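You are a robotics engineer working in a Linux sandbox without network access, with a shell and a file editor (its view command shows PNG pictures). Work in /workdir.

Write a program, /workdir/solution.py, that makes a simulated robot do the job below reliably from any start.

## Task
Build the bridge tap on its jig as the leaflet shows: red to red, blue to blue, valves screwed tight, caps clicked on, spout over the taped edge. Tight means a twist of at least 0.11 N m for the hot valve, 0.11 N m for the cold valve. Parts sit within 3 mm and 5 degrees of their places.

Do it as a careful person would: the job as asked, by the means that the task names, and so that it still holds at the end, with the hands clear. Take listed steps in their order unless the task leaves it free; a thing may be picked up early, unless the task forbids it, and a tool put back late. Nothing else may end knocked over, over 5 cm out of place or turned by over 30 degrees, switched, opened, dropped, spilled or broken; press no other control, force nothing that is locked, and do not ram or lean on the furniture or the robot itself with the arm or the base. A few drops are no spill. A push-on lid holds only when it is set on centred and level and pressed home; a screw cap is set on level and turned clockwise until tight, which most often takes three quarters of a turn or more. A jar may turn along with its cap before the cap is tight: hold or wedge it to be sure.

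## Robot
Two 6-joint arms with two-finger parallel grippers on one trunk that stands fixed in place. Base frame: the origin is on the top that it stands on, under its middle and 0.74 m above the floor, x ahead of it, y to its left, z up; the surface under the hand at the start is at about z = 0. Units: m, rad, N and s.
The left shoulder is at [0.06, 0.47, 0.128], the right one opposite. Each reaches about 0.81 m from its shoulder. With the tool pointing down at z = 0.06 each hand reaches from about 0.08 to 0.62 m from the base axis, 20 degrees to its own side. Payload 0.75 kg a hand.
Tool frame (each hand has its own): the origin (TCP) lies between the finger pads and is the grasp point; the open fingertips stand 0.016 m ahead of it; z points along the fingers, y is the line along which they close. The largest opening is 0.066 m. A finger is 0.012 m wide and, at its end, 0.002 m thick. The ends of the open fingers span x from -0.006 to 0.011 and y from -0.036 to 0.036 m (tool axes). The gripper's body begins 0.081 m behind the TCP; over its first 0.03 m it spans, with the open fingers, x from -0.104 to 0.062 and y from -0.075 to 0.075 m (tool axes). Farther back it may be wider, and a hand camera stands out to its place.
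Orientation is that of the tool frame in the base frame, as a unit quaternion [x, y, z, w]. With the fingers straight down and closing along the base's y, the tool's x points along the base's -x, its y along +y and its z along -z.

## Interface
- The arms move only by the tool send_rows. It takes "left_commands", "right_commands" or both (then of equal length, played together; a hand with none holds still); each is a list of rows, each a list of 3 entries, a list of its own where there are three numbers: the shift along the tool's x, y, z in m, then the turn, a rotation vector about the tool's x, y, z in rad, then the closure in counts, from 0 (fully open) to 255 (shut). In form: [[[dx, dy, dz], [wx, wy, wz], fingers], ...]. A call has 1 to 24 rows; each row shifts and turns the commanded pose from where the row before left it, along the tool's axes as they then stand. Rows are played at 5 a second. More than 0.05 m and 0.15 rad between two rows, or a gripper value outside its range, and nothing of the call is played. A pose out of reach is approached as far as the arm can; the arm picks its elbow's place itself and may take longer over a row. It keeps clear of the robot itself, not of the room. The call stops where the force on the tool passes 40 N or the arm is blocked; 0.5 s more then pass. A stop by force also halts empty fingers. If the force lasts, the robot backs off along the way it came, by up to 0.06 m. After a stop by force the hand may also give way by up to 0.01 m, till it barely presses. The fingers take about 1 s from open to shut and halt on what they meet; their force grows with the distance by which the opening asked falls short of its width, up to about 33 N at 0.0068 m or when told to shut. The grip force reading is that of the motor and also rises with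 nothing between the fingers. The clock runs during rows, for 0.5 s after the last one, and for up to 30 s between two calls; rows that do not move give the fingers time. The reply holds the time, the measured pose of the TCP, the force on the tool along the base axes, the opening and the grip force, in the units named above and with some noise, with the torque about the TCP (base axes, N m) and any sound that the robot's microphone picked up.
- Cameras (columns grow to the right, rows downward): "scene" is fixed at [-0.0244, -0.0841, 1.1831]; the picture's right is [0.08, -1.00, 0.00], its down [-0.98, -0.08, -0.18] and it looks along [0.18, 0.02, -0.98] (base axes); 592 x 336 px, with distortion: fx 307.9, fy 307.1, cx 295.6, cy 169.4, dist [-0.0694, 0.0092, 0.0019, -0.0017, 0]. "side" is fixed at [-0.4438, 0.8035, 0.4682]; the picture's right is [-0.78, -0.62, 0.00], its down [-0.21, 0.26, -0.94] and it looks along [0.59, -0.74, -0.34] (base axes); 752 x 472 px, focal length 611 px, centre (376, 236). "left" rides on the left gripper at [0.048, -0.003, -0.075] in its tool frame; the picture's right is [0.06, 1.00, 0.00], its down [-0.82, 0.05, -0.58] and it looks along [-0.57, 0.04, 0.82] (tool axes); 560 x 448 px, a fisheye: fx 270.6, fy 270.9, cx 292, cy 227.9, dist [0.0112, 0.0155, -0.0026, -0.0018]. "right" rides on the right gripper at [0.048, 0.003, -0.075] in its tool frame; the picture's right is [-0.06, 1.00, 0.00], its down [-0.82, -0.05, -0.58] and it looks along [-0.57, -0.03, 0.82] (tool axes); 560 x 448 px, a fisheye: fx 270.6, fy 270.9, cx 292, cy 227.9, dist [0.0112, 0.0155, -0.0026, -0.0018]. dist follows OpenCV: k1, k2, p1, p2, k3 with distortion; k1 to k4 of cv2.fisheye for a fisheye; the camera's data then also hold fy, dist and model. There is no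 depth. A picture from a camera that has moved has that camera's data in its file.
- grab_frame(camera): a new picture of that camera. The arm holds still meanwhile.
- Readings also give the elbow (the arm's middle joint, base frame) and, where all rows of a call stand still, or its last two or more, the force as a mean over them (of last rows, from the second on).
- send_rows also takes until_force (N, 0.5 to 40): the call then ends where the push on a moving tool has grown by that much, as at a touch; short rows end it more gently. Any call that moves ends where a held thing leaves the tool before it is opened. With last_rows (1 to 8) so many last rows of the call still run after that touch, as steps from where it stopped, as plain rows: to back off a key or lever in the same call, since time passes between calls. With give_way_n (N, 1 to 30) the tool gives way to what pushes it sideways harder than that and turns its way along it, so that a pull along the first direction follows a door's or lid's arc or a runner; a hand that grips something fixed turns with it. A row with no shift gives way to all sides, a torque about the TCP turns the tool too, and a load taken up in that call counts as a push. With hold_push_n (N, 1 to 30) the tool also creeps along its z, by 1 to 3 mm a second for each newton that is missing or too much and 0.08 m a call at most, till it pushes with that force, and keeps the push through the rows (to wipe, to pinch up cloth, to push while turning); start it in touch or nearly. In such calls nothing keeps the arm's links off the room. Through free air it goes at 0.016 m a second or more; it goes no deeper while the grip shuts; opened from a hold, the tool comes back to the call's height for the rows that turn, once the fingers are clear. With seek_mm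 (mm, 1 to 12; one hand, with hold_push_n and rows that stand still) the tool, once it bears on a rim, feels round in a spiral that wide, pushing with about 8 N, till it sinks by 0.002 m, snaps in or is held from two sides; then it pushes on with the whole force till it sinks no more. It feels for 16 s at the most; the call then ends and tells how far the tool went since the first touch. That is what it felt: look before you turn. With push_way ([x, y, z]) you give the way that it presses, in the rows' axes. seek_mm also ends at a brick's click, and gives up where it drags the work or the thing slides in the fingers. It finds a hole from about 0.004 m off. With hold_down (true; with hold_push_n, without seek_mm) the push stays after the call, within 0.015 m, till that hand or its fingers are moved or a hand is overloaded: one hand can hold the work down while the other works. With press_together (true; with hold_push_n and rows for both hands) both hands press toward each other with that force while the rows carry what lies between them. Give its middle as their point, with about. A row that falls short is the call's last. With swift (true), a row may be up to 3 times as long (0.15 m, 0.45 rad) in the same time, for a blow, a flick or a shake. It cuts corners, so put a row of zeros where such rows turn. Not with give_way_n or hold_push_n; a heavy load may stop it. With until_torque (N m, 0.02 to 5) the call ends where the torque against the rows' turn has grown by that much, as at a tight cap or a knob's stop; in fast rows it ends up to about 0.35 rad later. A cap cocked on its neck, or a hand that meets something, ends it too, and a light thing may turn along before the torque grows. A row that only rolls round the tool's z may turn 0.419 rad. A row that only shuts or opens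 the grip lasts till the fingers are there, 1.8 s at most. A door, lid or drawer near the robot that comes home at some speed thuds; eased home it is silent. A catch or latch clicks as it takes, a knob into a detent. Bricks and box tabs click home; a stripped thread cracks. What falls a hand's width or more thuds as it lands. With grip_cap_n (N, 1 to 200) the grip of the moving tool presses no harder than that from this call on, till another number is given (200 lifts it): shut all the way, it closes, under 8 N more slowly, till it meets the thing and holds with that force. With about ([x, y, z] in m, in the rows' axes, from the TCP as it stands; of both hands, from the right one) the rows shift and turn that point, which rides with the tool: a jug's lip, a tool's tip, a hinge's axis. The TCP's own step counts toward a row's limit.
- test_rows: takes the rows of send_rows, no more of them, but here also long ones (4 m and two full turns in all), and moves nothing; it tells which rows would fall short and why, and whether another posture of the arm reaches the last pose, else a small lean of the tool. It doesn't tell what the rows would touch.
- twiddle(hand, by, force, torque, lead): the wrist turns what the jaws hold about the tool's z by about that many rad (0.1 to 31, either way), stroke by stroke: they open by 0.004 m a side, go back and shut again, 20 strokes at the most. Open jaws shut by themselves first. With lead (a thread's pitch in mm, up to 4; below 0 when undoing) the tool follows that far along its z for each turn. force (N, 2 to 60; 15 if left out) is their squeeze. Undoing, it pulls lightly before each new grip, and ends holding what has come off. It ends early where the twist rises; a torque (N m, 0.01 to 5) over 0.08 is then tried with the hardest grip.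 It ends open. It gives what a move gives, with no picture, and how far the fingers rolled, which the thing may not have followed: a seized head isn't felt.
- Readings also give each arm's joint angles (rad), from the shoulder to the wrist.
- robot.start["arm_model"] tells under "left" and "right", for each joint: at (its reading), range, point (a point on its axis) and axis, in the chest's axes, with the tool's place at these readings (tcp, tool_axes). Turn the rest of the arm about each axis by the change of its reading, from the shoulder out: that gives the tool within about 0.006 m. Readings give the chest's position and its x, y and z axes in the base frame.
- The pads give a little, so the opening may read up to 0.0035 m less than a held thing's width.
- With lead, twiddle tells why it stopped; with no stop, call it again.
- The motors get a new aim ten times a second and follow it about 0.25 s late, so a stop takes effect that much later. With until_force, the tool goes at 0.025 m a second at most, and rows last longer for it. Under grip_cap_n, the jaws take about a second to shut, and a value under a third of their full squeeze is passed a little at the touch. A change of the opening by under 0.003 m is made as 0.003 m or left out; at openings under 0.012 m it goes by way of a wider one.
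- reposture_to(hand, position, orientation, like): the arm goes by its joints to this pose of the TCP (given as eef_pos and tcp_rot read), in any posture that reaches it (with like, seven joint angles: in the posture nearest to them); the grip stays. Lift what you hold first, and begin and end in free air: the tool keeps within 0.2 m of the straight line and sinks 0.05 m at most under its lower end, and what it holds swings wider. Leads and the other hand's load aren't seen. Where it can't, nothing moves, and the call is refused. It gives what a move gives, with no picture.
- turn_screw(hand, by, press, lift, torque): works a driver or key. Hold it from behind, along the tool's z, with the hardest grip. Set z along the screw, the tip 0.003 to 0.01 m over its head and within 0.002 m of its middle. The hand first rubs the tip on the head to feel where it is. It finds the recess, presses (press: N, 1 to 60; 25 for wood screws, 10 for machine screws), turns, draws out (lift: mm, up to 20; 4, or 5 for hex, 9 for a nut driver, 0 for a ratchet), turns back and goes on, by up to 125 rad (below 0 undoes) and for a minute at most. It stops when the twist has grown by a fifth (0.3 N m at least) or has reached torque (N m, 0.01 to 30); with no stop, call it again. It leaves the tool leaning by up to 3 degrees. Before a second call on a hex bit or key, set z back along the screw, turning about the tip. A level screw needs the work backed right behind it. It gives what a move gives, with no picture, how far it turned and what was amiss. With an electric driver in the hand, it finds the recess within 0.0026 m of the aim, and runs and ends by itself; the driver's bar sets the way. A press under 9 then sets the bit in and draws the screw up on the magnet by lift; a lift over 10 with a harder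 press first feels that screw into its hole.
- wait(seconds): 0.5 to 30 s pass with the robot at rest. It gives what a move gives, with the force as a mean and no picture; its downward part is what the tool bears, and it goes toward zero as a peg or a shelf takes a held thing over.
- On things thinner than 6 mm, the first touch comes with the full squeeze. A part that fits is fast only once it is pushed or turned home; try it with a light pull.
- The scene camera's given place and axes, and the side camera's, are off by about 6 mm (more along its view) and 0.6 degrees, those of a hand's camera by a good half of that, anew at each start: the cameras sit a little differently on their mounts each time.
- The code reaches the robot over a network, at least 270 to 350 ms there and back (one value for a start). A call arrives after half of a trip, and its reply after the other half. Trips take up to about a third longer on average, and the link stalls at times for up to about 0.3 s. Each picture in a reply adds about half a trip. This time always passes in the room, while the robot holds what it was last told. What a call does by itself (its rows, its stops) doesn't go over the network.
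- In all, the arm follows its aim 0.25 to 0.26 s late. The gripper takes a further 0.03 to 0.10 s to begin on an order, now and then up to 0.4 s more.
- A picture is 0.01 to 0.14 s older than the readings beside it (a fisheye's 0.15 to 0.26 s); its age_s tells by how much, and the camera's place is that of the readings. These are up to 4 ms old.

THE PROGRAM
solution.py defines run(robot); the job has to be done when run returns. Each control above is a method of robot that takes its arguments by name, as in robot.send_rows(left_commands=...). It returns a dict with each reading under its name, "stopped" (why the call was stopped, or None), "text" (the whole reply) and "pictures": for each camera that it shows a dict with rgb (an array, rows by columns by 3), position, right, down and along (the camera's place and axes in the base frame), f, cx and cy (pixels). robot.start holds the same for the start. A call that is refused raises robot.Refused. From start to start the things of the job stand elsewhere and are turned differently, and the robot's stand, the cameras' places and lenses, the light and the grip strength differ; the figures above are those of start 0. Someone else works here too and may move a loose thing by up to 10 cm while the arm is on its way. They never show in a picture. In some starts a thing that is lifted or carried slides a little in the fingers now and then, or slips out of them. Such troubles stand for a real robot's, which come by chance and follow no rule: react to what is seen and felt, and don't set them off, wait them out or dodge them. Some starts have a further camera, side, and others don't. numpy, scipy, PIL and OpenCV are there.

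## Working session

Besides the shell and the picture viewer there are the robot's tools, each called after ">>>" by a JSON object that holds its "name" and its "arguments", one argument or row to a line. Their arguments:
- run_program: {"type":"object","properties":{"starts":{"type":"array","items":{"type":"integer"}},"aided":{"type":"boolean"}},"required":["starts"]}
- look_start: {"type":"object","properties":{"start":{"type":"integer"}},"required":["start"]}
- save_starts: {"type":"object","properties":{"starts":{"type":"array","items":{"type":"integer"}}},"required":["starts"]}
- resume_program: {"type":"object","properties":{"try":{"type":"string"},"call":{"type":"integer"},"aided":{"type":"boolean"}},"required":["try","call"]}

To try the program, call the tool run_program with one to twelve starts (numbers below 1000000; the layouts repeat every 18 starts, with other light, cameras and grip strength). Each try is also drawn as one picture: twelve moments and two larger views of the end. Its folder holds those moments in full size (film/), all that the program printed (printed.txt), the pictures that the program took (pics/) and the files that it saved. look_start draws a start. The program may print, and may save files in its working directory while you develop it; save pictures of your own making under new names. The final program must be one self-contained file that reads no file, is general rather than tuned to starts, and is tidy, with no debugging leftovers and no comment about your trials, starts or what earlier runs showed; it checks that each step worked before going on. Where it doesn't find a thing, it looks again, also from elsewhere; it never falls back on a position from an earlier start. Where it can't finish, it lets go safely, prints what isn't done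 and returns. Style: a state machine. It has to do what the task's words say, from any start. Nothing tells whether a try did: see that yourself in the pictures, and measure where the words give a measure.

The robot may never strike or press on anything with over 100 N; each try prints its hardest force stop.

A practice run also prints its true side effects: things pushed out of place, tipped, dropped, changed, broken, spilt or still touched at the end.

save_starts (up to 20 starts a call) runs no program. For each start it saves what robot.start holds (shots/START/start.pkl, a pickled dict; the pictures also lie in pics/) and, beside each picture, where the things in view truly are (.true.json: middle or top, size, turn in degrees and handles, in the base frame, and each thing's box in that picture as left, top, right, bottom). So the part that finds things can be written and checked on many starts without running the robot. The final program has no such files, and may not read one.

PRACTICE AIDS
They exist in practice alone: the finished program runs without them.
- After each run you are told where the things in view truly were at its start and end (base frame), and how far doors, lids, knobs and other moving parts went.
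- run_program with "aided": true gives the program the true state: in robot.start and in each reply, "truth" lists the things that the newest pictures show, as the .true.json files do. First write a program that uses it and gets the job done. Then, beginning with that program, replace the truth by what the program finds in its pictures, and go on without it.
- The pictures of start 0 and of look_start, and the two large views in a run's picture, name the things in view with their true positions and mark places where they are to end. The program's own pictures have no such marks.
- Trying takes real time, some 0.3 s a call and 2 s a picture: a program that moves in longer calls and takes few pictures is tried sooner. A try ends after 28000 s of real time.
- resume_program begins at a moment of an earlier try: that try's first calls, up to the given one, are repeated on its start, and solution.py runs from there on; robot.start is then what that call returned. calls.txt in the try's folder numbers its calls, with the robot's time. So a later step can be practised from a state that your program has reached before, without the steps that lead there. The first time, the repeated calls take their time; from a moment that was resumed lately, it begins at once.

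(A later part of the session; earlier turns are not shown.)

View /workdir/my/scenes0.png

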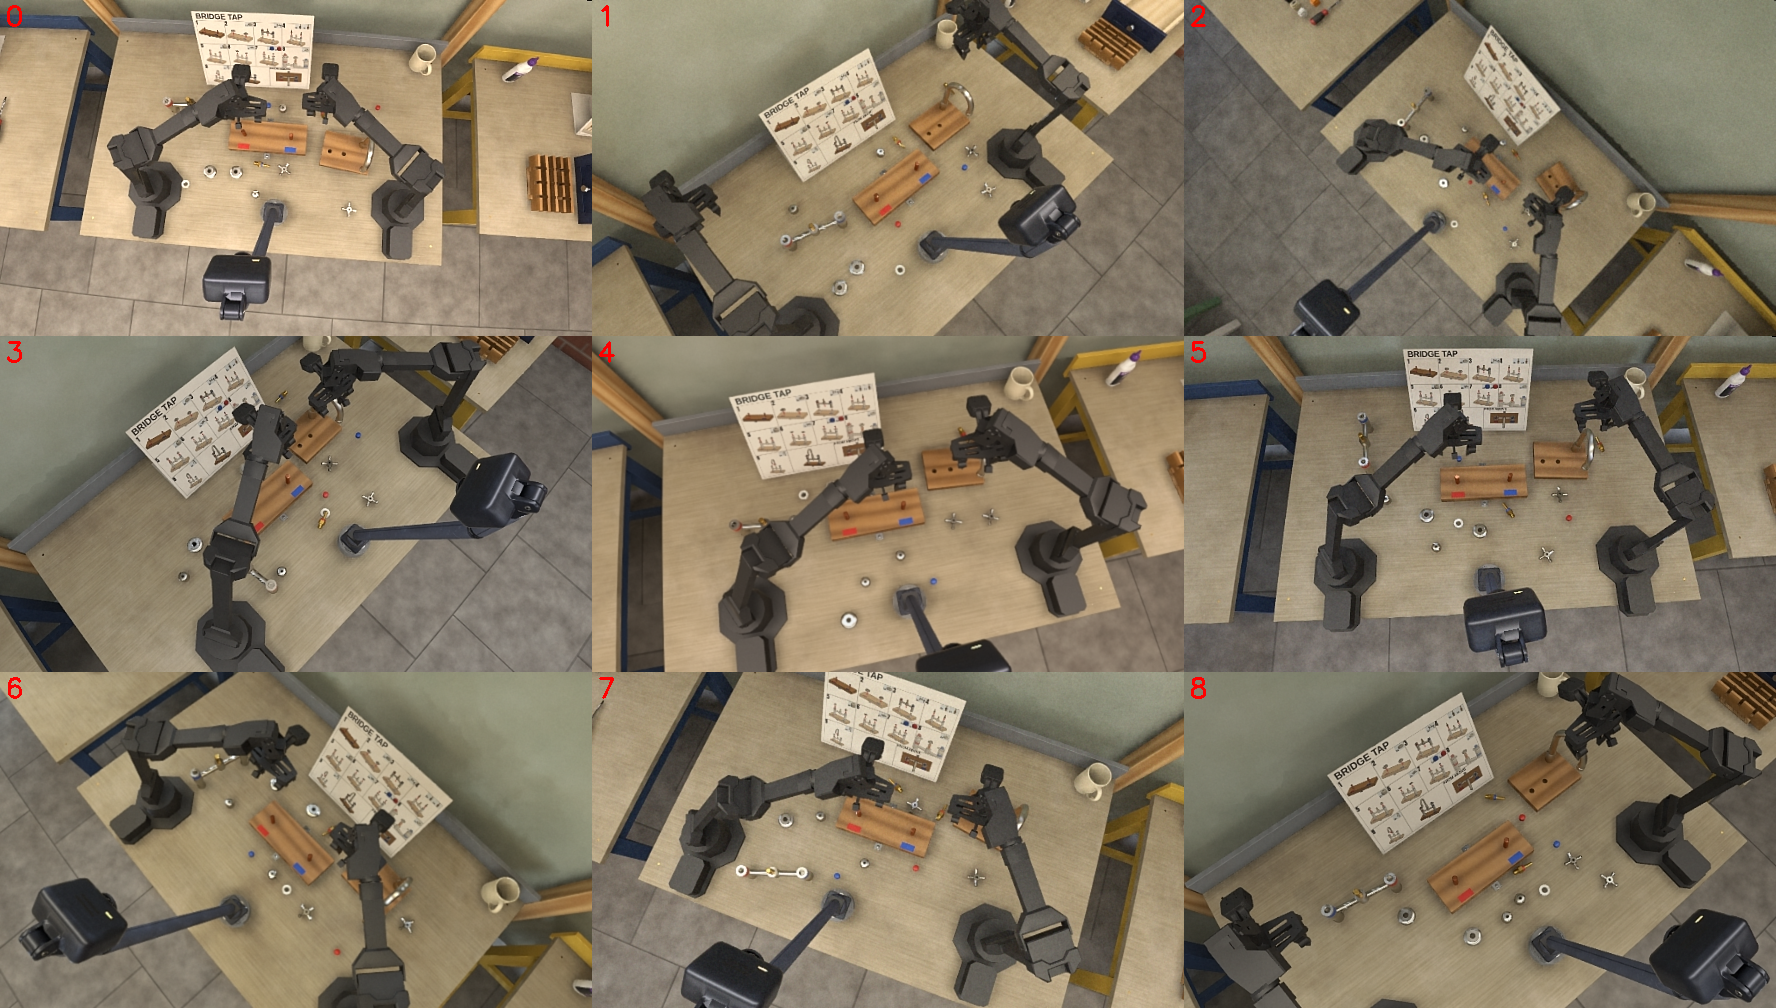

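View /workdir/my/scenes1.png

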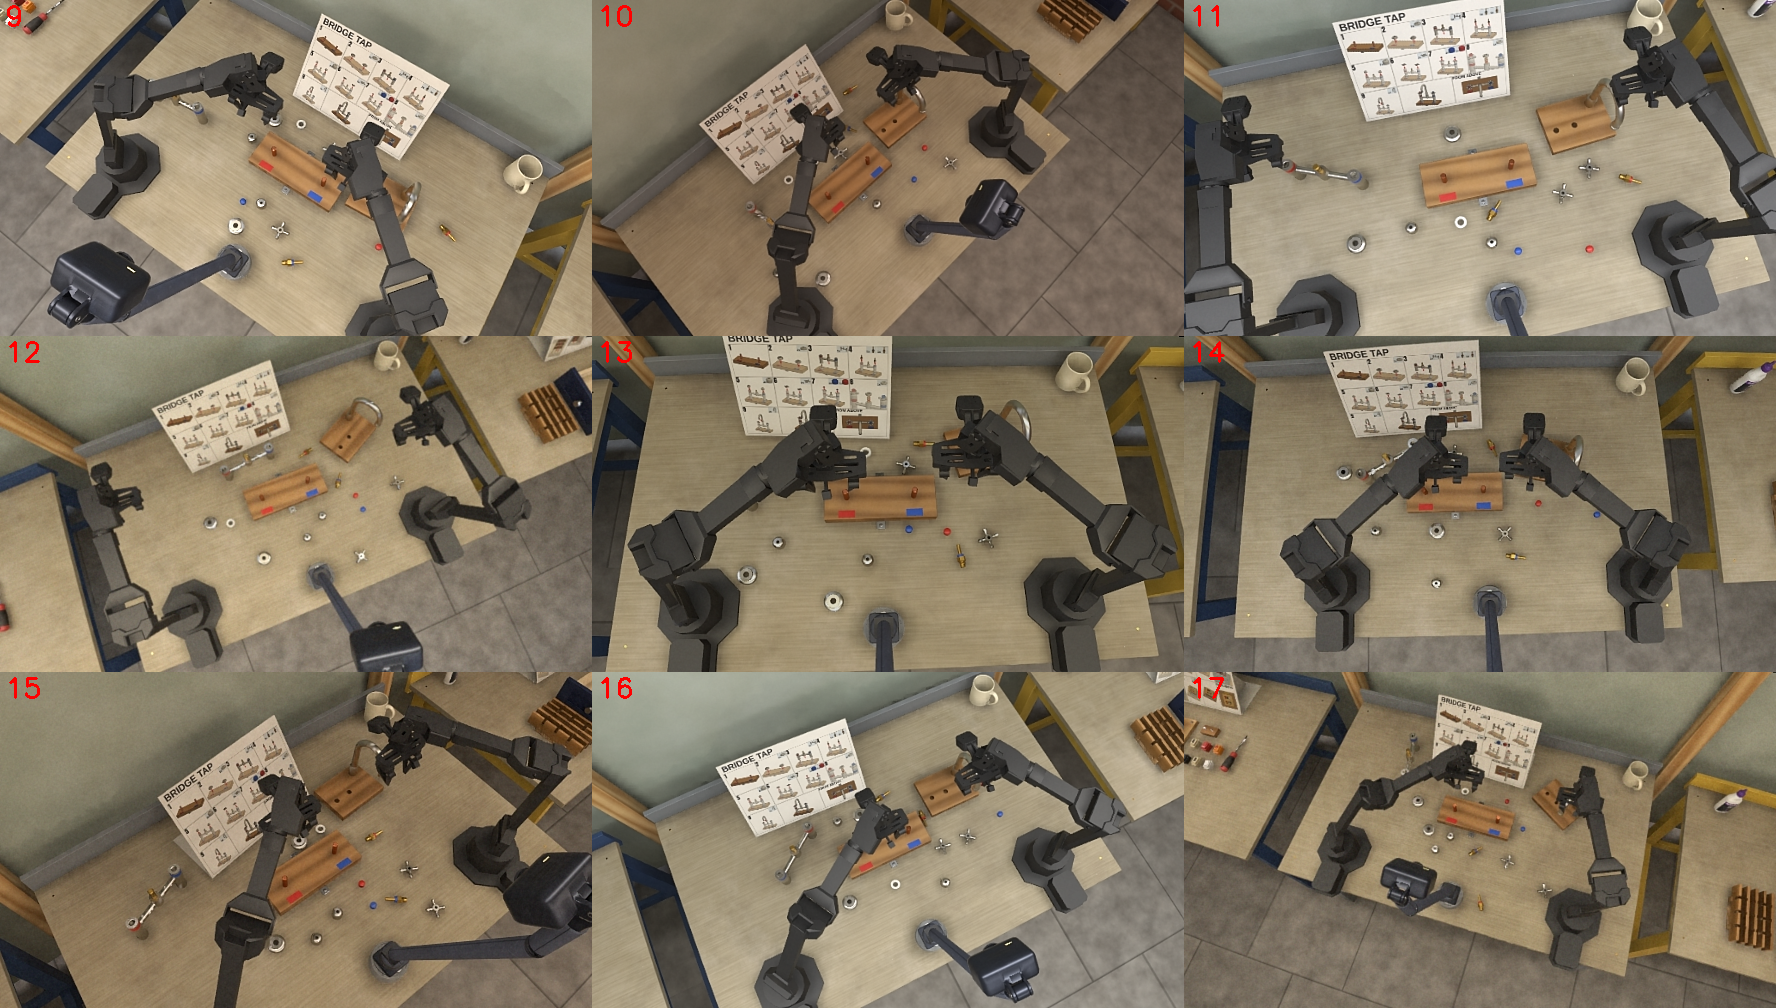

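```bash
cd /workdir; python3 - <<'E'
import pickle,numpy as np
for s in range(18):
    d=pickle.load(open(f'shots/{s}/start.pkl','rb'))
    P=d['pictures']
    print(s,d['left_eef_pos'],d['right_eef_pos'],d['left_tcp_rot'],d['chest position'],d['arm_model']['left']['point'][1],list(P), P['scene']['position'],P['scene']['f'],P['left']['f'],P['left']['cx'],P['left']['cy'],P['left']['rgb'].shape, P['side']['position'] if 'side' in P else None)
E
mkdir -p dev; cat > dev/base0.py <<'E'
import numpy as np, pickle, time
from scipy.spatial.transform import Rotation as Rot
DOWN=np.diag([-1.,1,-1])
def rv(v): return Rot.from_rotvec(v).as_matrix()
def pose(r,h): return np.array(r[h+'_eef_pos']),Rot.from_quat(r[h+'_tcp_rot']).as_matrix()
def rows_between(p0,R0,p1,R1,g,step=0.04,astep=0.13):
    w=Rot.from_matrix(R0.T@R1).as_rotvec()
    n=max(1,int(np.ceil(max(np.linalg.norm(p1-p0)/step,np.linalg.norm(w)/astep))))
    rows=[];R=R0
    for i in range(n):
        rows.append([list(map(float,R.T@(p1-p0)/n)),list(map(float,w/n)),g]); R=R@rv(w/n)
    return rows
E
cat dev/base0.py > solution.py; cat >> solution.py <<'E'
def run(robot):
    r=robot.start
    print([a for a in dir(robot) if not a.startswith('__')])
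    p,R=pose(r,'left')
    n=np.array([0.81,0,-0.59])
    Rt=rv([0,-0.33,0])@DOWN
    first=True
    for (u,v) in [(0.15,0.09),(0.05,0.09),(-0.05,0.09),(-0.15,0.09),(-0.15,0),(-0.05,0),(0.05,0),(0.15,0),(0.15,-0.08),(0.05,-0.08),(-0.05,-0.08),(-0.13,-0.08)]:
        c=np.array([0.601,0.118,0.133])+u*np.array([-0.035,1,0])+v*np.array([0.59,0,0.81])
        cam=c-0.15*n
        t=cam-Rt@np.array([0.048,0,-0.075])
        rows=rows_between(p,R,t,Rt,0)
        if first: print(robot.test_rows(left_commands=rows))
        t0=time.time()
        r=robot.send_rows(left_commands=rows)
        if first: print(r['text'], list(r['pictures']), list(r))
        print(t.round(4),r['left_eef_pos'],r['left_tcp_rot'],r['time'],r['stopped'],time.time()-t0)
        p,R=t,Rt
        t0=time.time()
        g=robot.grab_frame(camera='left')
        if first: print(g['text'],list(g),time.time()-t0)
        first=False
E
```

```text
0 [0.2723, 0.1008, 0.2919] [0.3204, -0.151, 0.2456] [0.001, 1.0, 0.004, -0.003] [-0.0, -0.0, 0.1281] [0.06, 0.47, 0.0] ['scene', 'right', 'left', 'side'] [-0.0244 -0.0841  1.1831] 307.9 270.6 292.0 227.9 (448, 560, 3) [-0.4438  0.8035  0.4682]
1 [0.3972, 0.4704, 0.3072] [0.3544, -0.4499, 0.312] [0.001, 1.0, -0.001, -0.005] [0.0, 0.0002, 0.128] [0.06, 0.47, 0.0] ['scene', 'right', 'left', 'side'] [-0.1062  0.27    1.1949] 365.9 270.6 292.0 227.9 (448, 560, 3) [-0.3433  0.8623  0.5789]
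2 [0.2867, 0.0445, 0.269] [0.3395, -0.2445, 0.2461] [0.001, 1.0, 0.006, -0.003] [-0.0, 0.0002, 0.128] [0.06, 0.47, 0.0] ['scene', 'right', 'left', 'side'] [ 0.2437 -0.0349  1.1541] 250.6 270.6 292.0 227.9 (448, 560, 3) [-0.4591 -0.4829  0.5839]
3 [0.2836, 0.0621, 0.2796] [0.3015, -0.1853, 0.2457] [0.001, 1.0, 0.006, -0.003] [0.0001, 0.0, 0.128] [0.06, 0.47, 0.0] ['scene', 'right', 'left', 'side'] [-0.0574  0.3201  1.1173] 353.7 270.6 292.0 227.9 (448, 560, 3) [0.3518 0.9936 0.5276]
4 [0.2889, 0.0329, 0.2441] [0.2823, -0.2136, 0.325] [0.001, 1.0, 0.005, -0.003] [0.0, 0.0003, 0.1282] [0.06, 0.47, 0.0] ['scene', 'right', 'left', 'side'] [-0.0406  0.0745  1.1256] 360.3 270.6 292.0 227.9 (448, 560, 3) [ 0.3485 -1.2362  0.3935]
5 [0.3425, 0.0928, 0.2662] [0.4111, -0.3288, 0.2458] [0.001, 1.0, 0.005, -0.004] [0.0001, 0.0001, 0.1281] [0.06, 0.47, 0.0] ['scene', 'right', 'left', 'side'] [-0.1239  0.0389  1.1475] 349.7 270.6 292.0 227.9 (448, 560, 3) [0.6792 0.8656 0.3857]
6 [0.3197, 0.1535, 0.2828] [0.3239, -0.1432, 0.2452] [0.001, 1.0, 0.004, -0.002] [-0.0001, -0.0002, 0.1281] [0.06, 0.47, 0.0] ['scene', 'right', 'left', 'side'] [ 0.0534 -0.205   1.1281] 341.0 270.6 292.0 227.9 (448, 560, 3) [0.356  0.9474 0.3534]
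7 [0.2901, 0.0164, 0.2435] [0.3138, -0.2773, 0.2461] [0.001, 1.0, 0.006, -0.002] [-0.0002, 0.0001, 0.128] [0.06, 0.47, 0.0] ['scene', 'right', 'left', 'side'] [ 0.0191 -0.1476  1.1339] 356.7 270.6 292.0 227.9 (448, 560, 3) [0.4968 0.7431 0.5444]
8 [0.3002, 0.4707, 0.3261] [0.2802, -0.3113, 0.3415] [0.0, 1.0, 0.0, -0.003] [0.0, 0.0001, 0.128] [0.06, 0.47, 0.0] ['scene', 'right', 'left', 'side'] [-0.0058  0.2214  1.1517] 412.1 270.6 292.0 227.9 (448, 560, 3) [-0.3845 -0.7501  0.4929]
9 [0.3305, 0.1281, 0.2732] [0.316, -0.1603, 0.2452] [0.001, 1.0, 0.005, -0.003] [0.0001, 0.0, 0.1281] [0.06, 0.47, 0.0] ['scene', 'right', 'left', 'side'] [-0.0197 -0.2096  1.1945] 395.2 270.6 292.0 227.9 (448, 560, 3) [-0.3742  1.1841  0.6976]
10 [0.3464, 0.0769, 0.2438] [0.2981, -0.1924, 0.2979] [0.001, 1.0, 0.006, -0.004] [0.0, -0.0, 0.128] [0.06, 0.47, 0.0] ['scene', 'right', 'left', 'side'] [-0.1312  0.2771  1.4352] 428.1 270.6 292.0 227.9 (448, 560, 3) [-0.0172  0.9177  0.5615]
11 [0.3962, 0.4696, 0.2412] [0.3795, -0.3765, 0.2461] [0.0, 1.0, 0.001, -0.004] [0.0001, 0.0, 0.1281] [0.06, 0.47, 0.0] ['scene', 'right', 'left', 'side'] [0.0272 0.0541 1.123 ] 424.7 270.6 292.0 227.9 (448, 560, 3) [0.1767 1.3175 0.4181]
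12 [0.3969, 0.4698, 0.2728] [0.2915, -0.4025, 0.2771] [0.0, 1.0, 0.002, -0.005] [-0.0001, -0.0001, 0.1279] [0.06, 0.47, 0.0] ['scene', 'right', 'left', 'side'] [0.0405 0.0762 1.2138] 326.6 270.6 292.0 227.9 (448, 560, 3) [-0.0431 -0.9593  0.4533]
13 [0.2737, 0.0971, 0.2949] [0.304, -0.1815, 0.2726] [0.001, 1.0, 0.005, -0.003] [-0.0001, -0.0, 0.1282] [0.06, 0.47, 0.0] ['scene', 'right', 'left', 'side'] [-0.0342  0.0019  1.0779] 409.1 270.6 292.0 227.9 (448, 560, 3) [0.4167 1.2413 0.4705]
14 [0.334, 0.1191, 0.2448] [0.3388, -0.1038, 0.2439] [0.001, 1.0, 0.005, -0.005] [0.0, -0.0, 0.128] [0.06, 0.47, 0.0] ['scene', 'right', 'left', 'side'] [0.1145 0.0235 1.1133] 355.0 270.6 292.0 227.9 (448, 560, 3) [0.0575 0.9319 0.4662]
15 [0.3501, 0.0561, 0.2432] [0.3444, -0.2882, 0.2467] [0.001, 1.0, 0.006, -0.004] [-0.0001, 0.0002, 0.128] [0.06, 0.47, 0.0] ['scene', 'right', 'left', 'side'] [-0.0961  0.3675  1.1448] 429.2 270.6 292.0 227.9 (448, 560, 3) [-1.4841  1.443   0.9479]
16 [0.2899, 0.0193, 0.2432] [0.3121, -0.2791, 0.2866] [0.001, 1.0, 0.007, -0.004] [-0.0001, -0.0001, 0.1279] [0.06, 0.47, 0.0] ['scene', 'right', 'left', 'side'] [-0.0392  0.1669  1.4168] 429.2 270.6 292.0 227.9 (448, 560, 3) [ 0.5331 -0.8687  0.4951]
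17 [0.3517, 0.0506, 0.2449] [0.3616, -0.3518, 0.2464] [0.0, 1.0, 0.005, -0.003] [0.0001, -0.0003, 0.1278] [0.06, 0.47, 0.0] ['scene', 'right', 'left', 'side'] [-0.2695 -0.194   1.443 ] 377.1 270.6 292.0 227.9 (448, 560, 3) [-0.4518  0.6849  0.49  ]
```

>>> {"name": "run_program", "arguments": {
  "starts": [0]
}}

```text
start 0: the program ran to its end; ended at 24 s after 25 calls; force stops 0; side effects: none; picture: runs/002_start0/film.png
truly, at the start (base frame, m): tap body middle [0.386, 0.35, 0.061], turned -87.0 degrees; base flange middle [0.139, 0.264, 0.008], turned 154.0 degrees; valve shroud middle [0.065, 0.078, 0.012], turned 46.0 degrees; cross handle middle [0.169, -0.023, 0.008], turned 148.0 degrees; base flange middle [0.144, 0.162, 0.008], turned -130.0 degrees; valve shroud middle [0.416, 0.004, 0.012], turned -153.0 degrees; cross handle middle [0.035, -0.281, 0.008], turned -93.0 degrees; bearing ring middle [0.082, 0.352, 0.005], turned -122.0 degrees; swan-neck spout middle [0.23, -0.311, 0.116], turned -97.0 degrees; hot valve middle [0.408, -0.157, 0.01], turned 30.0 degrees; red index cap middle [0.455, -0.379, 0.007], turned -109.0 degrees; cold valve middle [0.181, 0.065, 0.01], turned -98.0 degrees; blue index cap middle [0.427, 0.063, 0.007], turned -105.0 degrees; parts board middle [0.255, -0.259, 0.025], turned -97.0 degrees; leaflet middle [0.601, 0.118, 0.133], turned -88.0 degrees
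truly, at the end (base frame, m): tap body middle [0.386, 0.35, 0.061], turned -87.0 degrees; base flange middle [0.139, 0.264, 0.008], turned 154.0 degrees; valve shroud middle [0.065, 0.078, 0.012], turned 46.0 degrees; cross handle middle [0.169, -0.023, 0.008], turned 148.0 degrees; base flange middle [0.144, 0.162, 0.008], turned -130.0 degrees; valve shroud middle [0.416, 0.004, 0.012], turned -153.0 degrees; cross handle middle [0.035, -0.281, 0.008], turned -93.0 degrees; bearing ring middle [0.082, 0.352, 0.005], turned -122.0 degrees; swan-neck spout middle [0.23, -0.311, 0.116], turned -97.0 degrees; hot valve middle [0.408, -0.157, 0.01], turned 30.0 degrees; red index cap middle [0.455, -0.379, 0.007], turned -109.0 degrees; cold valve middle [0.181, 0.065, 0.01], turned -98.0 degrees; blue index cap middle [0.427, 0.063, 0.007], turned -105.0 degrees; leaflet middle [0.601, 0.118, 0.133], turned -88.0 degrees; parts board middle [0.255, -0.259, 0.025], turned -97.0 degrees
006, 0.163]
left_contact_force: [-7.3, 2.4, -4.2]
left_wrist_torque: [-0.06, -0.06, 0.0]
left_grip_width: 0.066
left_gripper_force: 0.1
left_joint angles: [0.403, 0.656, 0.0, 0.576, -0.117, 1.604, 0.384]
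left_elbow: [0.2721, 0.3801, 0.3291]
right_eef_pos: [0.3205, -0.151, 0.2453]
right_tcp_rot: [-0.001, 1.0, -0.004, -0.004]
right_contact_force: [1.0, 2.3, 1.8]
right_wrist_torque: [-0.1, 0.04, -0.02]
right_grip_width: 0.066
right_gripper_force: 0.0
right_joint angles: [0.885, 0.192, 0.0, 1.264, 0.002, 1.696, 0.883]
right_elbow: [0.1331, -0.3801, 0.411]
left joints allow a turn about the tool's z of: [3.316, -2.618]
chest position: [-0.0, -0.0, 0.1281]
chest axes: [[1.0, 0.0, 0.0], [0.0, 1.0, 0.0], [0.0, 0.0, 1.0]] [] ['stopped', 'text', 'time', 'left_eef_pos', 'left_tcp_rot', 'left_contact_force', 'left_wrist_torque', 'left_grip_width', 'left_gripper_force', 'left_joint angles', 'left_elbow', 'right_eef_pos', 'right_tcp_rot', 'right_contact_force', 'right_wrist_torque', 'right_grip_width', 'right_gripper_force', 'right_joint angles', 'right_elbow', "left joints allow a turn about the tool's z of", 'chest position', 'chest axes', 'pictures']
[0.5971 0.268  0.239 ] [0.596, 0.2667, 0.24] [-0.002, 0.987, -0.006, 0.163] 3.0 None 2.304478883743286
taken ['stopped', 'text', 'taken', 'pictures'] 1.049372673034668
[0.6006 0.168  0.239 ] [0.5979, 0.2422, 0.2413] [0.001, 0.986, -0.005, 0.164] 4.6 None 1.0808305740356445
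[0.6041 0.068  0.239 ] [0.5975, 0.2396, 0.2403] [0.001, 0.986, -0.004, 0.164] 6.2 None 1.1171951293945312
[ 0.6076 -0.032   0.239 ] [0.5967, 0.2368, 0.24] [0.0, 0.986, -0.005, 0.165] 7.7 None 1.1365246772766113
[ 0.5545 -0.032   0.1661] [0.5438, 0.2347, 0.149] [0.0, 0.989, 0.004, 0.148] 9.7 None 1.6440484523773193
[0.551  0.068  0.1661] [0.5412, 0.3318, 0.1509] [-0.002, 0.989, 0.001, 0.149] 11.7 None 1.254246473312378
[0.5475 0.168  0.1661] [0.5359, 0.4325, 0.1498] [-0.002, 0.989, -0.004, 0.149] 13.5 None 1.3802051544189453
[0.544  0.268  0.1661] [0.5317, 0.531, 0.1504] [-0.003, 0.988, -0.009, 0.152] 15.4 None 1.026555061340332
[0.4968 0.268  0.1013] [0.4852, 0.5316, 0.0877] [-0.002, 0.989, -0.01, 0.15] 17.3 None 1.2421960830688477
[0.5003 0.168  0.1013] [0.4879, 0.4346, 0.0899] [-0.002, 0.988, -0.006, 0.154] 19.1 None 1.0672049522399902
[0.5038 0.068  0.1013] [0.4911, 0.3352, 0.1007] [-0.002, 0.986, -0.006, 0.166] 21.0 None 1.1515166759490967
[ 0.5066 -0.012   0.1013] [0.4932, 0.2561, 0.102] [-0.002, 0.986, -0.005, 0.165] 23.0 None 1.5635340213775635
```

```bash
cd /workdir; ls runs/002_start0 runs/002_start0/*/; head -c 2500 runs/002_start0/printed.txt; cat runs/002_start0/calls.txt | head; python3 - <<'E'
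import cv2,numpy as np,glob
fs=sorted(glob.glob('runs/002_start0/pics/*left.png'))
ims=[cv2.imread(f)[::-1,::-1] for f in fs][-12:]
cv2.imwrite('my/a.png',np.vstack([np.hstack(ims[r*3:r*3+3]) for r in range(4)]))
E
```

```text
runs/002_start0:
calls.txt
film
film.png
pics
printed.txt
solution.py

runs/002_start0/film/:
00_0s.png
01_0s.png
02_6s.png
03_6s.png
04_12s.png
05_12s.png
06_17s.png
07_17s.png
08_23s.png
09_23s.png
10_24s.png
11_24s.png

runs/002_start0/pics/:
000_left.json
000_left.png
000_right.json
000_right.png
000_scene.json
000_scene.png
000_side.json
000_side.png
003_left.json
003_left.png
005_left.json
005_left.png
008_left.json
008_left.png
010_left.json
010_left.png
012_left.json
012_left.png
015_left.json
015_left.png
017_left.json
017_left.png
019_left.json
019_left.png
022_left.json
022_left.png
024_left.json
024_left.png
026_left.json
026_left.png
029_left.json
029_left.png
['Refused', '_answer', '_n', 'start']
{'stopped': None, 'text': 'every row is in reach', 'every row is in reach': '', 'pictures': {}}
time: 3.0
left_eef_pos: [0.596, 0.2667, 0.24]
left_tcp_rot: [-0.002, 0.987, -0.006, 0.163]
left_contact_force: [-7.3, 2.4, -4.2]
left_wrist_torque: [-0.06, -0.06, 0.0]
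left_grip_width: 0.066
left_gripper_force: 0.1
left_joint angles: [0.403, 0.656, 0.0, 0.576, -0.117, 1.604, 0.384]
left_elbow: [0.2721, 0.3801, 0.3291]
right_eef_pos: [0.3205, -0.151, 0.2453]
right_tcp_rot: [-0.001, 1.0, -0.004, -0.004]
right_contact_force: [1.0, 2.3, 1.8]
right_wrist_torque: [-0.1, 0.04, -0.02]
right_grip_width: 0.066
right_gripper_force: 0.0
right_joint angles: [0.885, 0.192, 0.0, 1.264, 0.002, 1.696, 0.883]
right_elbow: [0.1331, -0.3801, 0.411]
left joints allow a turn about the tool's z of: [3.316, -2.618]
chest position: [-0.0, -0.0, 0.1281]
chest axes: [[1.0, 0.0, 0.0], [0.0, 1.0, 0.0], [0.0, 0.0, 1.0]] [] ['stopped', 'text', 'time', 'left_eef_pos', 'left_tcp_rot', 'left_contact_force', 'left_wrist_torque', 'left_grip_width', 'left_gripper_force', 'left_joint angles', 'left_elbow', 'right_eef_pos', 'right_tcp_rot', 'right_contact_force', 'right_wrist_torque', 'right_grip_width', 'right_gripper_force', 'right_joint angles', 'right_elbow', "left joints allow a turn about the tool's z of", 'chest position', 'chest axes', 'pictures']
[0.5971 0.268  0.239 ] [0.596, 0.2667, 0.24] [-0.002, 0.987, -0.006, 0.163] 3.0 None 2.304478883743286
taken ['stopped', 'text', 'taken', 'pictures'] 1.049372673034668
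[0.6006 0.168  0.239 ] [0.5979, 0.2422, 0.2413] [0.001, 0.986, -0.005, 0.164] 4.6 None 1.0808305740356445
[0.6041 0.068  0.239 ] [0.5975, 0.2396, 0.2403] [0.001, 0.986, -0.004, 0.164] 6.2 None 1.1171951293945312
[ 0.6076 -0.032   0.239 ] [0.5967, 0.2368, 0.24] [0.0, 0.986, -0.005, 0.165] 7.7 None 1.1365246772766113
[ 0.5545 -0.032   0.1661] [0.5438, 0.2347, 0.149] [0.0, 0.989, 0.004, 0.148] 9.7 None 1.6440484523773193
[0.551  0.068  0.1661] [0.5412, 0.3318, 0.1509] [-0.002, 0.989, 0.001, 0.149] 11.7 None 1.254246473312378
[0.5475 0.168  0.1661] [0.5359, 0.4325, 0.1498] [-0.002, 0.989, -0.004, 0.149] 13.5 None 1.3802051544189453
[0.544  0.268  0.1661] [0.5317, 0.531, 0.1504] [-0.003, 0.988, -0.009, 0.152] 15.4 None 1.026555061340332
[0.4968 0.268  0.1013] [0.4852, 0.5316, 0.0877] [-0.002, 0.989, -0.01, 0.15] 17.3 None 1.2421960830688477
[0.5003 0.168  0.1013] [0.4879, 0.4346, 0.0899] [-0.002, 0.988, -0.006, 0.154] 19.1 None 1.0672049522399902
[0.501 0.2 s test_rows
2 3.0 s send_rows
3 3.3 s grab_frame
4 4.6 s send_rows
5 5.0 s grab_frame
6 6.2 s send_rows
7 6.5 s grab_frame
8 7.7 s send_rows
9 8.0 s grab_frame
10 9.7 s send_rows
```

View /workdir/my/a.png

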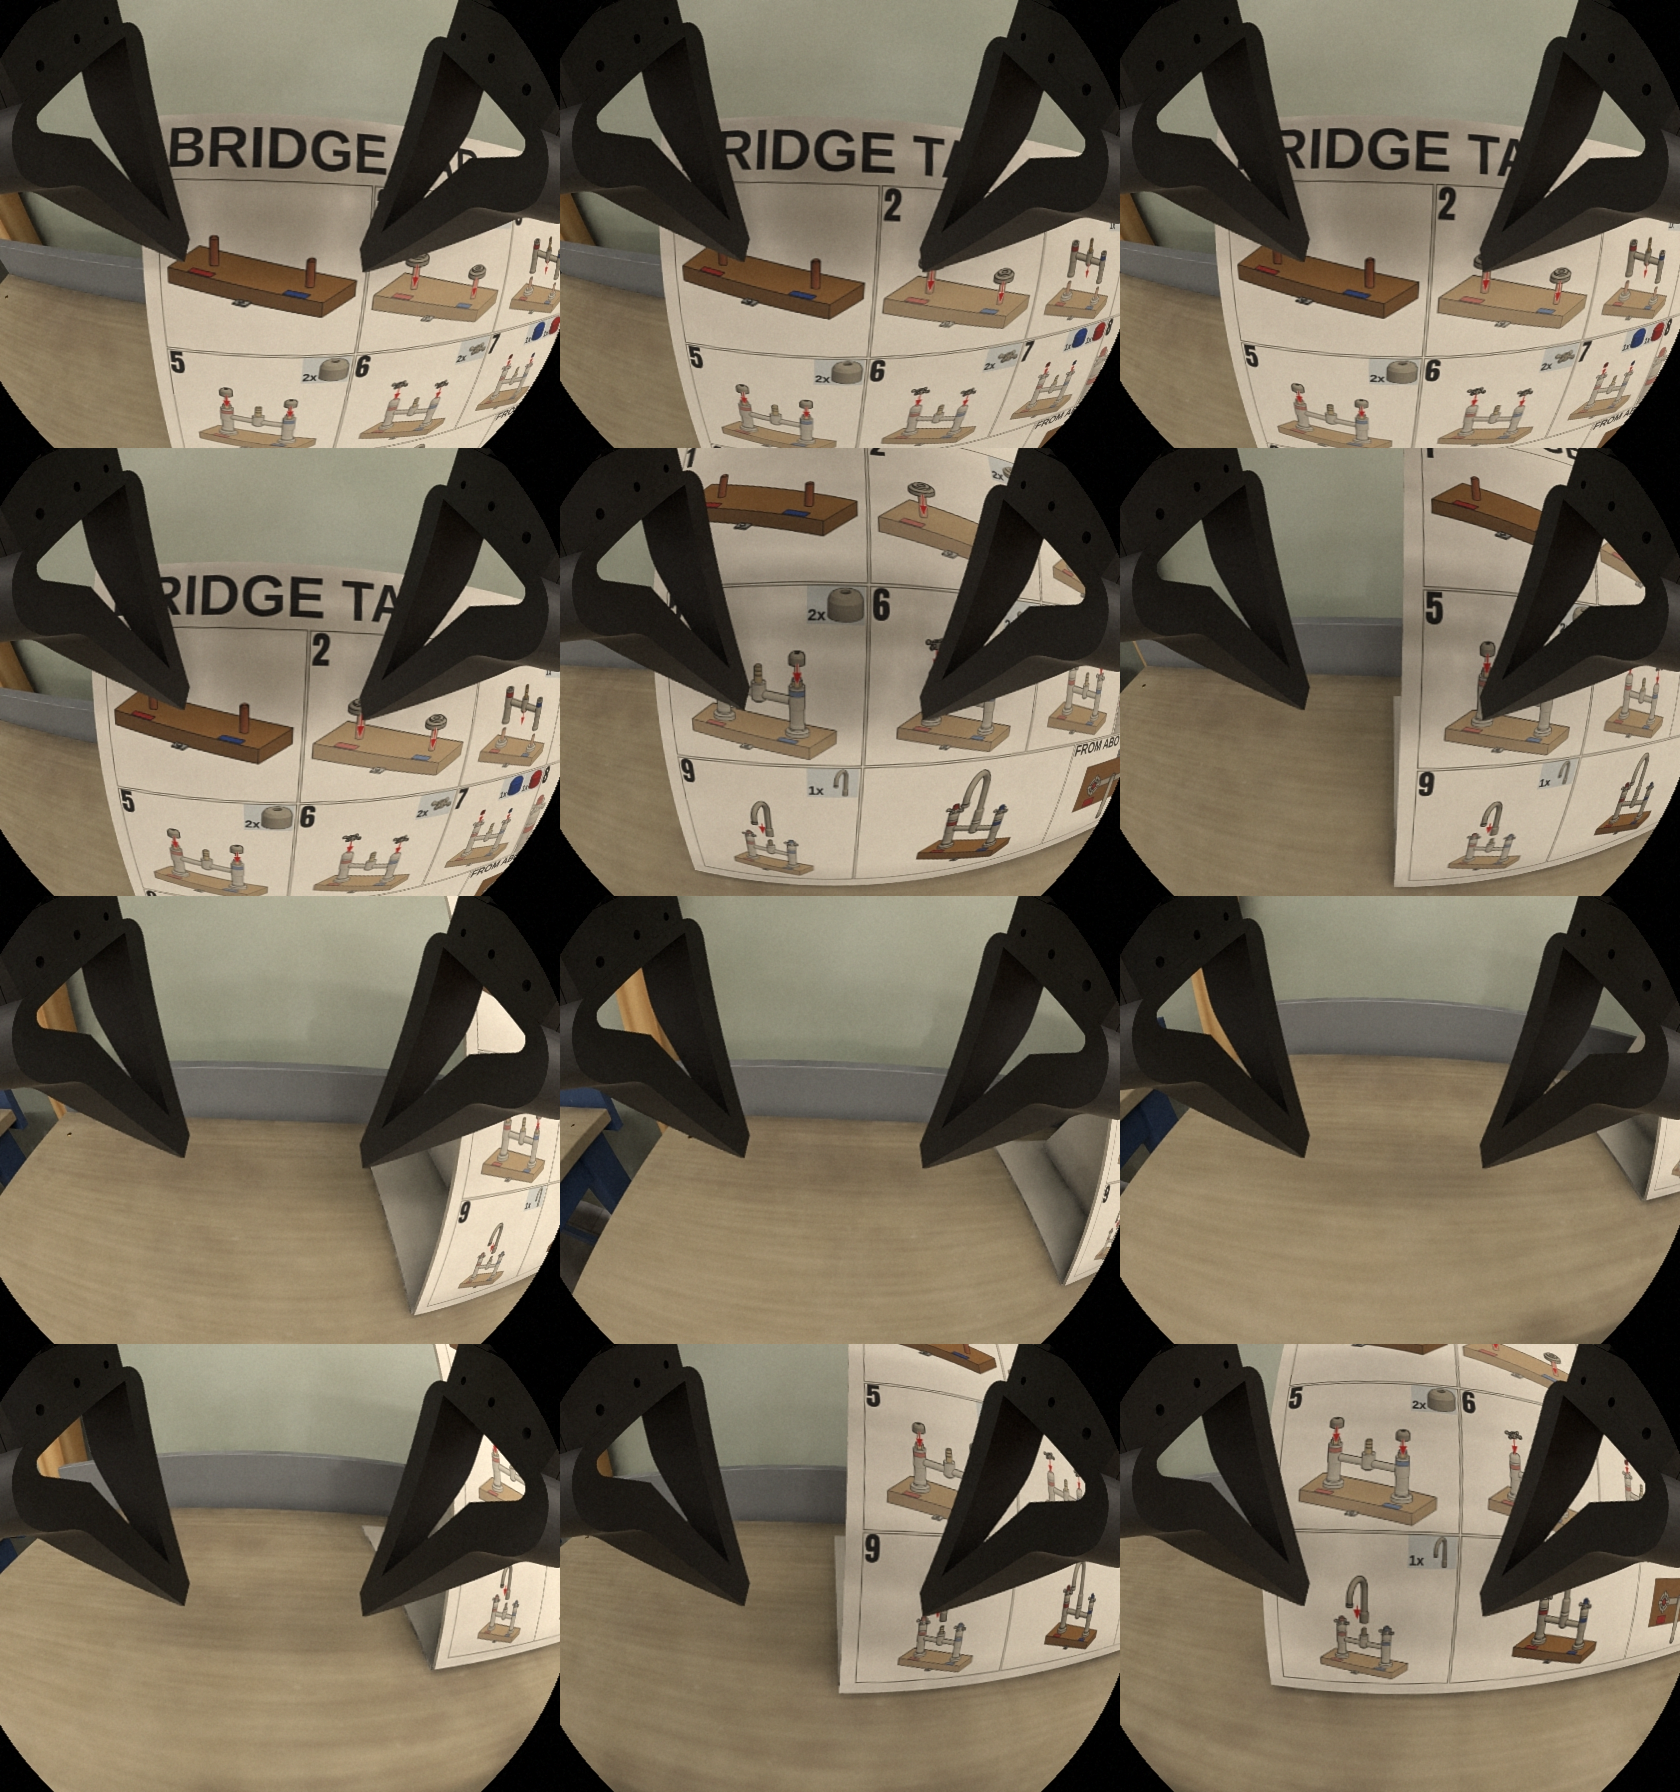

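```bash
cd /workdir; python3 - <<'E'
import pickle,numpy as np
from scipy.spatial.transform import Rotation as Rot
np.set_printoptions(precision=4,suppress=True,linewidth=160)
for s in (0,1,5):
  d=pickle.load(open(f'shots/{s}/start.pkl','rb'))
  for h in('left','right'):
    m=d['arm_model'][h]
    P=np.array(m['point']);A=np.array(m['axis']);q=np.array(m['at']);t=np.array(m['tcp']);T=np.array(m['tool_axes'])
    T=T.T
    # bring to zero config
    for i in range(6,-1,-1):
        if i==2: continue
        R=Rot.from_rotvec(-q[i]*A[i]/np.linalg.norm(A[i])).as_matrix()
        for j in range(i+1,7):
            P[j]=P[i]+R@(P[j]-P[i]);A[j]=R@A[j]
        t=P[i]+R@(t-P[i]);T=R@T
    print(s,h);print(np.hstack([P,A])[[0,1,3,4,5,6]]);print(t,T.ravel())
E
MUJOCO_GL=osmesa python3 -c "
import mujoco; print(mujoco.__version__)
m=mujoco.MjModel.from_xml_string('<mujoco><worldbody><light pos=\"0 0 1\"/><geom size=\".1\"/></worldbody></mujoco>')
r=mujoco.Renderer(m,100,100); print('ok')" 2>&1 | tail -2; lscpu | grep -E "Model name|Flags" | cut -c1-900
```

```text
0 left
[[ 0.06    0.47   -0.048   0.      0.     -1.    ]
 [ 0.06    0.47    0.      0.      1.      0.    ]
 [ 0.1195  0.47    0.3     0.      1.      0.    ]
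 [ 0.1195  0.47    0.5001 -0.0001 -0.     -1.0001]
 [ 0.1196  0.47    0.6001  0.0001  1.      0.    ]
 [ 0.1196  0.47    0.7049 -0.0001 -0.0001 -1.    ]]
[0.1195 0.4701 0.7999] [ 1.      0.0009 -0.0007 -0.0009  1.      0.0001  0.0006  0.      1.    ]
0 right
[[ 0.06   -0.47   -0.048   0.      0.      1.    ]
 [ 0.06   -0.47   -0.      0.0001  1.0001  0.    ]
 [ 0.1195 -0.47    0.3     0.0001  1.0001 -0.    ]
 [ 0.1195 -0.47    0.5     0.      0.      1.    ]
 [ 0.1196 -0.47    0.6     0.      1.     -0.    ]
 [ 0.1196 -0.4701  0.7047  0.0001  0.0001  1.    ]]
[ 0.1196 -0.47    0.7997] [ 1.     -0.0008 -0.0007  0.0009  1.      0.0001  0.0007 -0.0001  1.    ]
1 left
[[ 0.06    0.47   -0.048   0.      0.     -1.    ]
 [ 0.06    0.47    0.      0.0001  1.      0.    ]
 [ 0.1195  0.47    0.3     0.0001  1.     -0.    ]
 [ 0.1194  0.47    0.5001  0.0001  0.     -1.    ]
 [ 0.1194  0.4699  0.6     0.      1.     -0.    ]
 [ 0.1194  0.47    0.7049  0.0001 -0.     -1.    ]]
[0.1193 0.47   0.7999] [ 1.      0.0008 -0.0009 -0.0007  1.      0.      0.0009 -0.0001  1.    ]
1 right
[[ 0.06   -0.47   -0.048   0.      0.      1.    ]
 [ 0.06   -0.47    0.      0.0001  1.      0.    ]
 [ 0.1195 -0.47    0.3     0.0001  1.     -0.    ]
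 [ 0.1195 -0.47    0.5    -0.0001  0.      1.    ]
 [ 0.1195 -0.4699  0.6001 -0.      1.     -0.0001]
 [ 0.1194 -0.47    0.7048 -0.0002  0.      1.    ]]
[ 0.1194 -0.47    0.7998] [ 1.     -0.0008 -0.001   0.0008  1.      0.      0.001  -0.      1.    ]
5 left
[[ 0.06    0.47   -0.048   0.      0.     -1.    ]
 [ 0.06    0.47    0.     -0.0001  1.      0.    ]
 [ 0.1195  0.47    0.3001 -0.0001  1.      0.    ]
 [ 0.1195  0.47    0.5     0.0002  0.     -1.    ]
 [ 0.1194  0.47    0.6    -0.      1.     -0.    ]
 [ 0.1194  0.47    0.7049  0.0001  0.0001 -1.    ]]
[0.1193 0.4701 0.7999] [ 1.      0.0006 -0.0009 -0.0007  1.     -0.0001  0.0009  0.0001  1.    ]
5 right
[[ 0.06   -0.47   -0.048   0.      0.      1.    ]
 [ 0.06   -0.47    0.      0.0001  1.      0.    ]
 [ 0.1196 -0.47    0.3     0.0001  1.     -0.    ]
 [ 0.1196 -0.47    0.5    -0.0001 -0.      1.    ]
 [ 0.1196 -0.47    0.6     0.0001  1.     -0.    ]
 [ 0.1196 -0.47    0.7047 -0.0001  0.      1.    ]]
[ 0.1195 -0.4699  0.7997] [ 1.     -0.0007 -0.0009  0.0007  1.      0.      0.0009 -0.      1.    ]
                                        ^^^^^^^^^^^^^^^^
AttributeError: 'NoneType' object has no attribute 'glGetError'bash: lscpu: command not found
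```

>>> {"name": "run_program", "arguments": {
  "starts": [0],
  "aided": true
}}

```text
start 0: the program ran to its end; ended at 76 s after 57 calls; force stops 0; side effects: none; picture: runs/003_start0/film.png
truly, at the start (base frame, m): tap body middle [0.386, 0.35, 0.061], turned -87.0 degrees; base flange middle [0.139, 0.264, 0.008], turned 154.0 degrees; valve shroud middle [0.065, 0.078, 0.012], turned 46.0 degrees; cross handle middle [0.169, -0.023, 0.008], turned 148.0 degrees; base flange middle [0.144, 0.162, 0.008], turned -130.0 degrees; valve shroud middle [0.416, 0.004, 0.012], turned -153.0 degrees; cross handle middle [0.035, -0.281, 0.008], turned -93.0 degrees; bearing ring middle [0.082, 0.352, 0.005], turned -122.0 degrees; swan-neck spout middle [0.23, -0.311, 0.116], turned -97.0 degrees; hot valve middle [0.408, -0.157, 0.01], turned 30.0 degrees; red index cap middle [0.455, -0.379, 0.007], turned -109.0 degrees; cold valve middle [0.181, 0.065, 0.01], turned -98.0 degrees; blue index cap middle [0.427, 0.063, 0.007], turned -105.0 degrees; parts board middle [0.255, -0.259, 0.025], turned -97.0 degrees; leaflet middle [0.601, 0.118, 0.133], turned -88.0 degrees
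truly, at the end (base frame, m): tap body middle [0.386, 0.35, 0.061], turned -87.0 degrees; base flange middle [0.087, 0.282, 0.008], turned 155.0 degrees; valve shroud middle [0.065, 0.078, 0.012], turned 46.0 degrees; cross handle middle [0.169, -0.023, 0.008], turned 148.0 degrees; base flange middle [0.144, 0.162, 0.008], turned -130.0 degrees; valve shroud middle [0.416, 0.004, 0.012], turned -153.0 degrees; cross handle middle [0.035, -0.281, 0.008], turned -93.0 degrees; bearing ring middle [0.082, 0.352, 0.005], turned -122.0 degrees; swan-neck spout middle [0.23, -0.311, 0.116], turned -97.0 degrees; hot valve middle [0.408, -0.157, 0.01], turned 30.0 degrees; red index cap middle [0.455, -0.379, 0.007], turned -109.0 degrees; cold valve middle [0.181, 0.065, 0.01], turned -98.0 degrees; blue index cap middle [0.427, 0.063, 0.007], turned -105.0 degrees; parts board middle [0.255, -0.259, 0.025], turned -97.0 degrees; mug middle [0.65, -0.55, 0.048], turned -160.0 degrees; leaflet middle [0.601, 0.118, 0.133], turned -88.0 degrees
[0.5801 0.1879 0.2   ] [0.5766 0.1897 0.2018]
[0.5833 0.0979 0.2   ] [0.5828 0.0992 0.2026]
unreachable left [ 0.5868 -0.0021  0.2   ]
[ 0.5868 -0.0021  0.2   ] [0.5828 0.0992 0.2026]
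[ 0.5396 -0.0021  0.1352] [ 0.5383 -0.0012  0.1392]
[0.5361 0.0979 0.1352] [0.535  0.0965 0.1177]
[0.4903 0.0579 0.0704] [0.4916 0.0574 0.0795]
body [0.3036 0.35   0.1641] [0.3033 0.3483 0.1629] 19.6
body [0.3455 0.44   0.158 ] [0.3451 0.4406 0.1633] 23.5
body [0.3485 0.35   0.158 ] [0.3464 0.3501 0.1629] 27.4
flange [0.1285 0.291  0.0437] [0.1313 0.2891 0.0485] 33.2
valve [0.1705 0.092  0.0457] [0.1719 0.0912 0.0539] 39.0
handle [0.1561 0.0101 0.0392] [0.1555 0.009  0.048 ] 44.1
shroud [0.3913 0.0554 0.0392] [0.3914 0.0543 0.0482] 49.8
peg [0.2578 0.1832 0.0896] [0.2589 0.1829 0.098 ] 55.0
jig [0.2126 0.06   0.1354] [0.2123 0.0614 0.1426] 60.4
hot [ 0.3878 -0.1778  0.0457] [ 0.3892 -0.1759  0.0533] 69.0
cap [ 0.426  -0.379   0.0457] [ 0.4263 -0.3782  0.0535] 75.8
```

```bash
cd /workdir; ls runs/003_start0; cat > dev/util.py <<'E'
import cv2,numpy as np,pickle,glob
def load(run): return pickle.load(open(glob.glob(f'/workdir/runs/{run:03d}_*/log.pkl')[0],'rb'))
def tile(ims,n,name='a'):
    h=max(i.shape[0] for i in ims);w=max(i.shape[1] for i in ims)
    ims=[np.pad(i,((0,h-i.shape[0]),(0,w-i.shape[1]),(0,0))) for i in ims]
    while len(ims)%n: ims.append(np.zeros_like(ims[0]))
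    cv2.imwrite(f'/workdir/my/{name}.png',np.vstack([np.hstack(ims[i:i+n]) for i in range(0,len(ims),n)])[:,:,::-1])
def zoom(im,k): return cv2.resize(np.ascontiguousarray(im),None,fx=k,fy=k,interpolation=cv2.INTER_CUBIC)
E
cd dev; python3 - <<'E'
from util import *
P=[l for l in load(3) if 'pic' in l]
tile([zoom(l['pic']['rgb'][::-1,::-1][130:440,90:450],1.5) for l in P if l['tag']=='leaflet'],3,'a')
tile([zoom(l['pic']['rgb'][::-1,::-1][130:370,130:410],1.6) for l in P if l['tag']!='leaflet'],4,'b')
print(P[6]['truth'])
E
```

```text
calls.txt
film
film.png
log.pkl
pics
printed.txt
solution.py
[{'name': 'tap body', 'centre': [0.386, 0.35, 0.061], 'size': [0.212, 0.032, 0.122], 'yaw': -87.0, 'tilt': 0, 'foot_top_z': [0.0, 0.122]}, {'name': 'base flange', 'centre': [0.139, 0.264, 0.008], 'size': [0.05, 0.05, 0.016], 'yaw': 154.0, 'tilt': 0, 'foot_top_z': [0.0, 0.016]}, {'name': 'valve shroud', 'centre': [0.065, 0.078, 0.012], 'size': [0.032, 0.032, 0.023], 'yaw': 46.0, 'tilt': 0, 'foot_top_z': [0.0, 0.023]}, {'name': 'cross handle', 'centre': [0.169, -0.023, 0.008], 'size': [0.058, 0.058, 0.016], 'yaw': 148.0, 'tilt': 0, 'foot_top_z': [0.0, 0.016]}, {'name': 'base flange', 'centre': [0.144, 0.162, 0.008], 'size': [0.05, 0.05, 0.016], 'yaw': -130.0, 'tilt': 0, 'foot_top_z': [0.0, 0.016]}, {'name': 'valve shroud', 'centre': [0.416, 0.004, 0.012], 'size': [0.032, 0.032, 0.023], 'yaw': -153.0, 'tilt': 0, 'foot_top_z': [0.0, 0.023]}, {'name': 'cross handle', 'centre': [0.035, -0.281, 0.008], 'size': [0.058, 0.058, 0.016], 'yaw': -93.0, 'tilt': 0, 'foot_top_z': [0.0, 0.016]}, {'name': 'bearing ring', 'centre': [0.082, 0.352, 0.005], 'size': [0.031, 0.031, 0.009], 'yaw': -122.0, 'tilt': 0, 'foot_top_z': [0.0, 0.009]}, {'name': 'swan-neck spout', 'centre': [0.23, -0.311, 0.116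], 'size': [0.029, 0.137, 0.193], 'yaw': -97.0, 'tilt': 3, 'foot_top_z': [0.017, 0.216]}, {'name': 'hot valve', 'centre': [0.408, -0.157, 0.01], 'size': [0.019, 0.022, 0.062], 'yaw': 30.0, 'tilt': 90, 'foot_top_z': [0.0, 0.019]}, {'name': 'red index cap', 'centre': [0.455, -0.379, 0.007], 'size': [0.019, 0.019, 0.014], 'yaw': -109.0, 'tilt': 0, 'foot_top_z': [0.0, 0.014]}, {'name': 'cold valve', 'centre': [0.181, 0.065, 0.01], 'size': [0.019, 0.022, 0.062], 'yaw': -98.0, 'tilt': 90, 'foot_top_z': [0.0, 0.019]}, {'name': 'blue index cap', 'centre': [0.427, 0.063, 0.007], 'size': [0.019, 0.019, 0.014], 'yaw': -105.0, 'tilt': 0, 'foot_top_z': [0.0, 0.014]}, {'name': 'parts board', 'centre': [0.255, -0.259, 0.025], 'size': [0.19, 0.14, 0.05], 'yaw': -97.0, 'tilt': 0, 'foot_top_z': [0.0, 0.05]}, {'name': 'leaflet', 'centre': [0.601, 0.118, 0.133], 'size': [0.42, 0.193, 0.265], 'yaw': -88.0, 'tilt': 0, 'foot_top_z': [0.0, 0.265]}]
```

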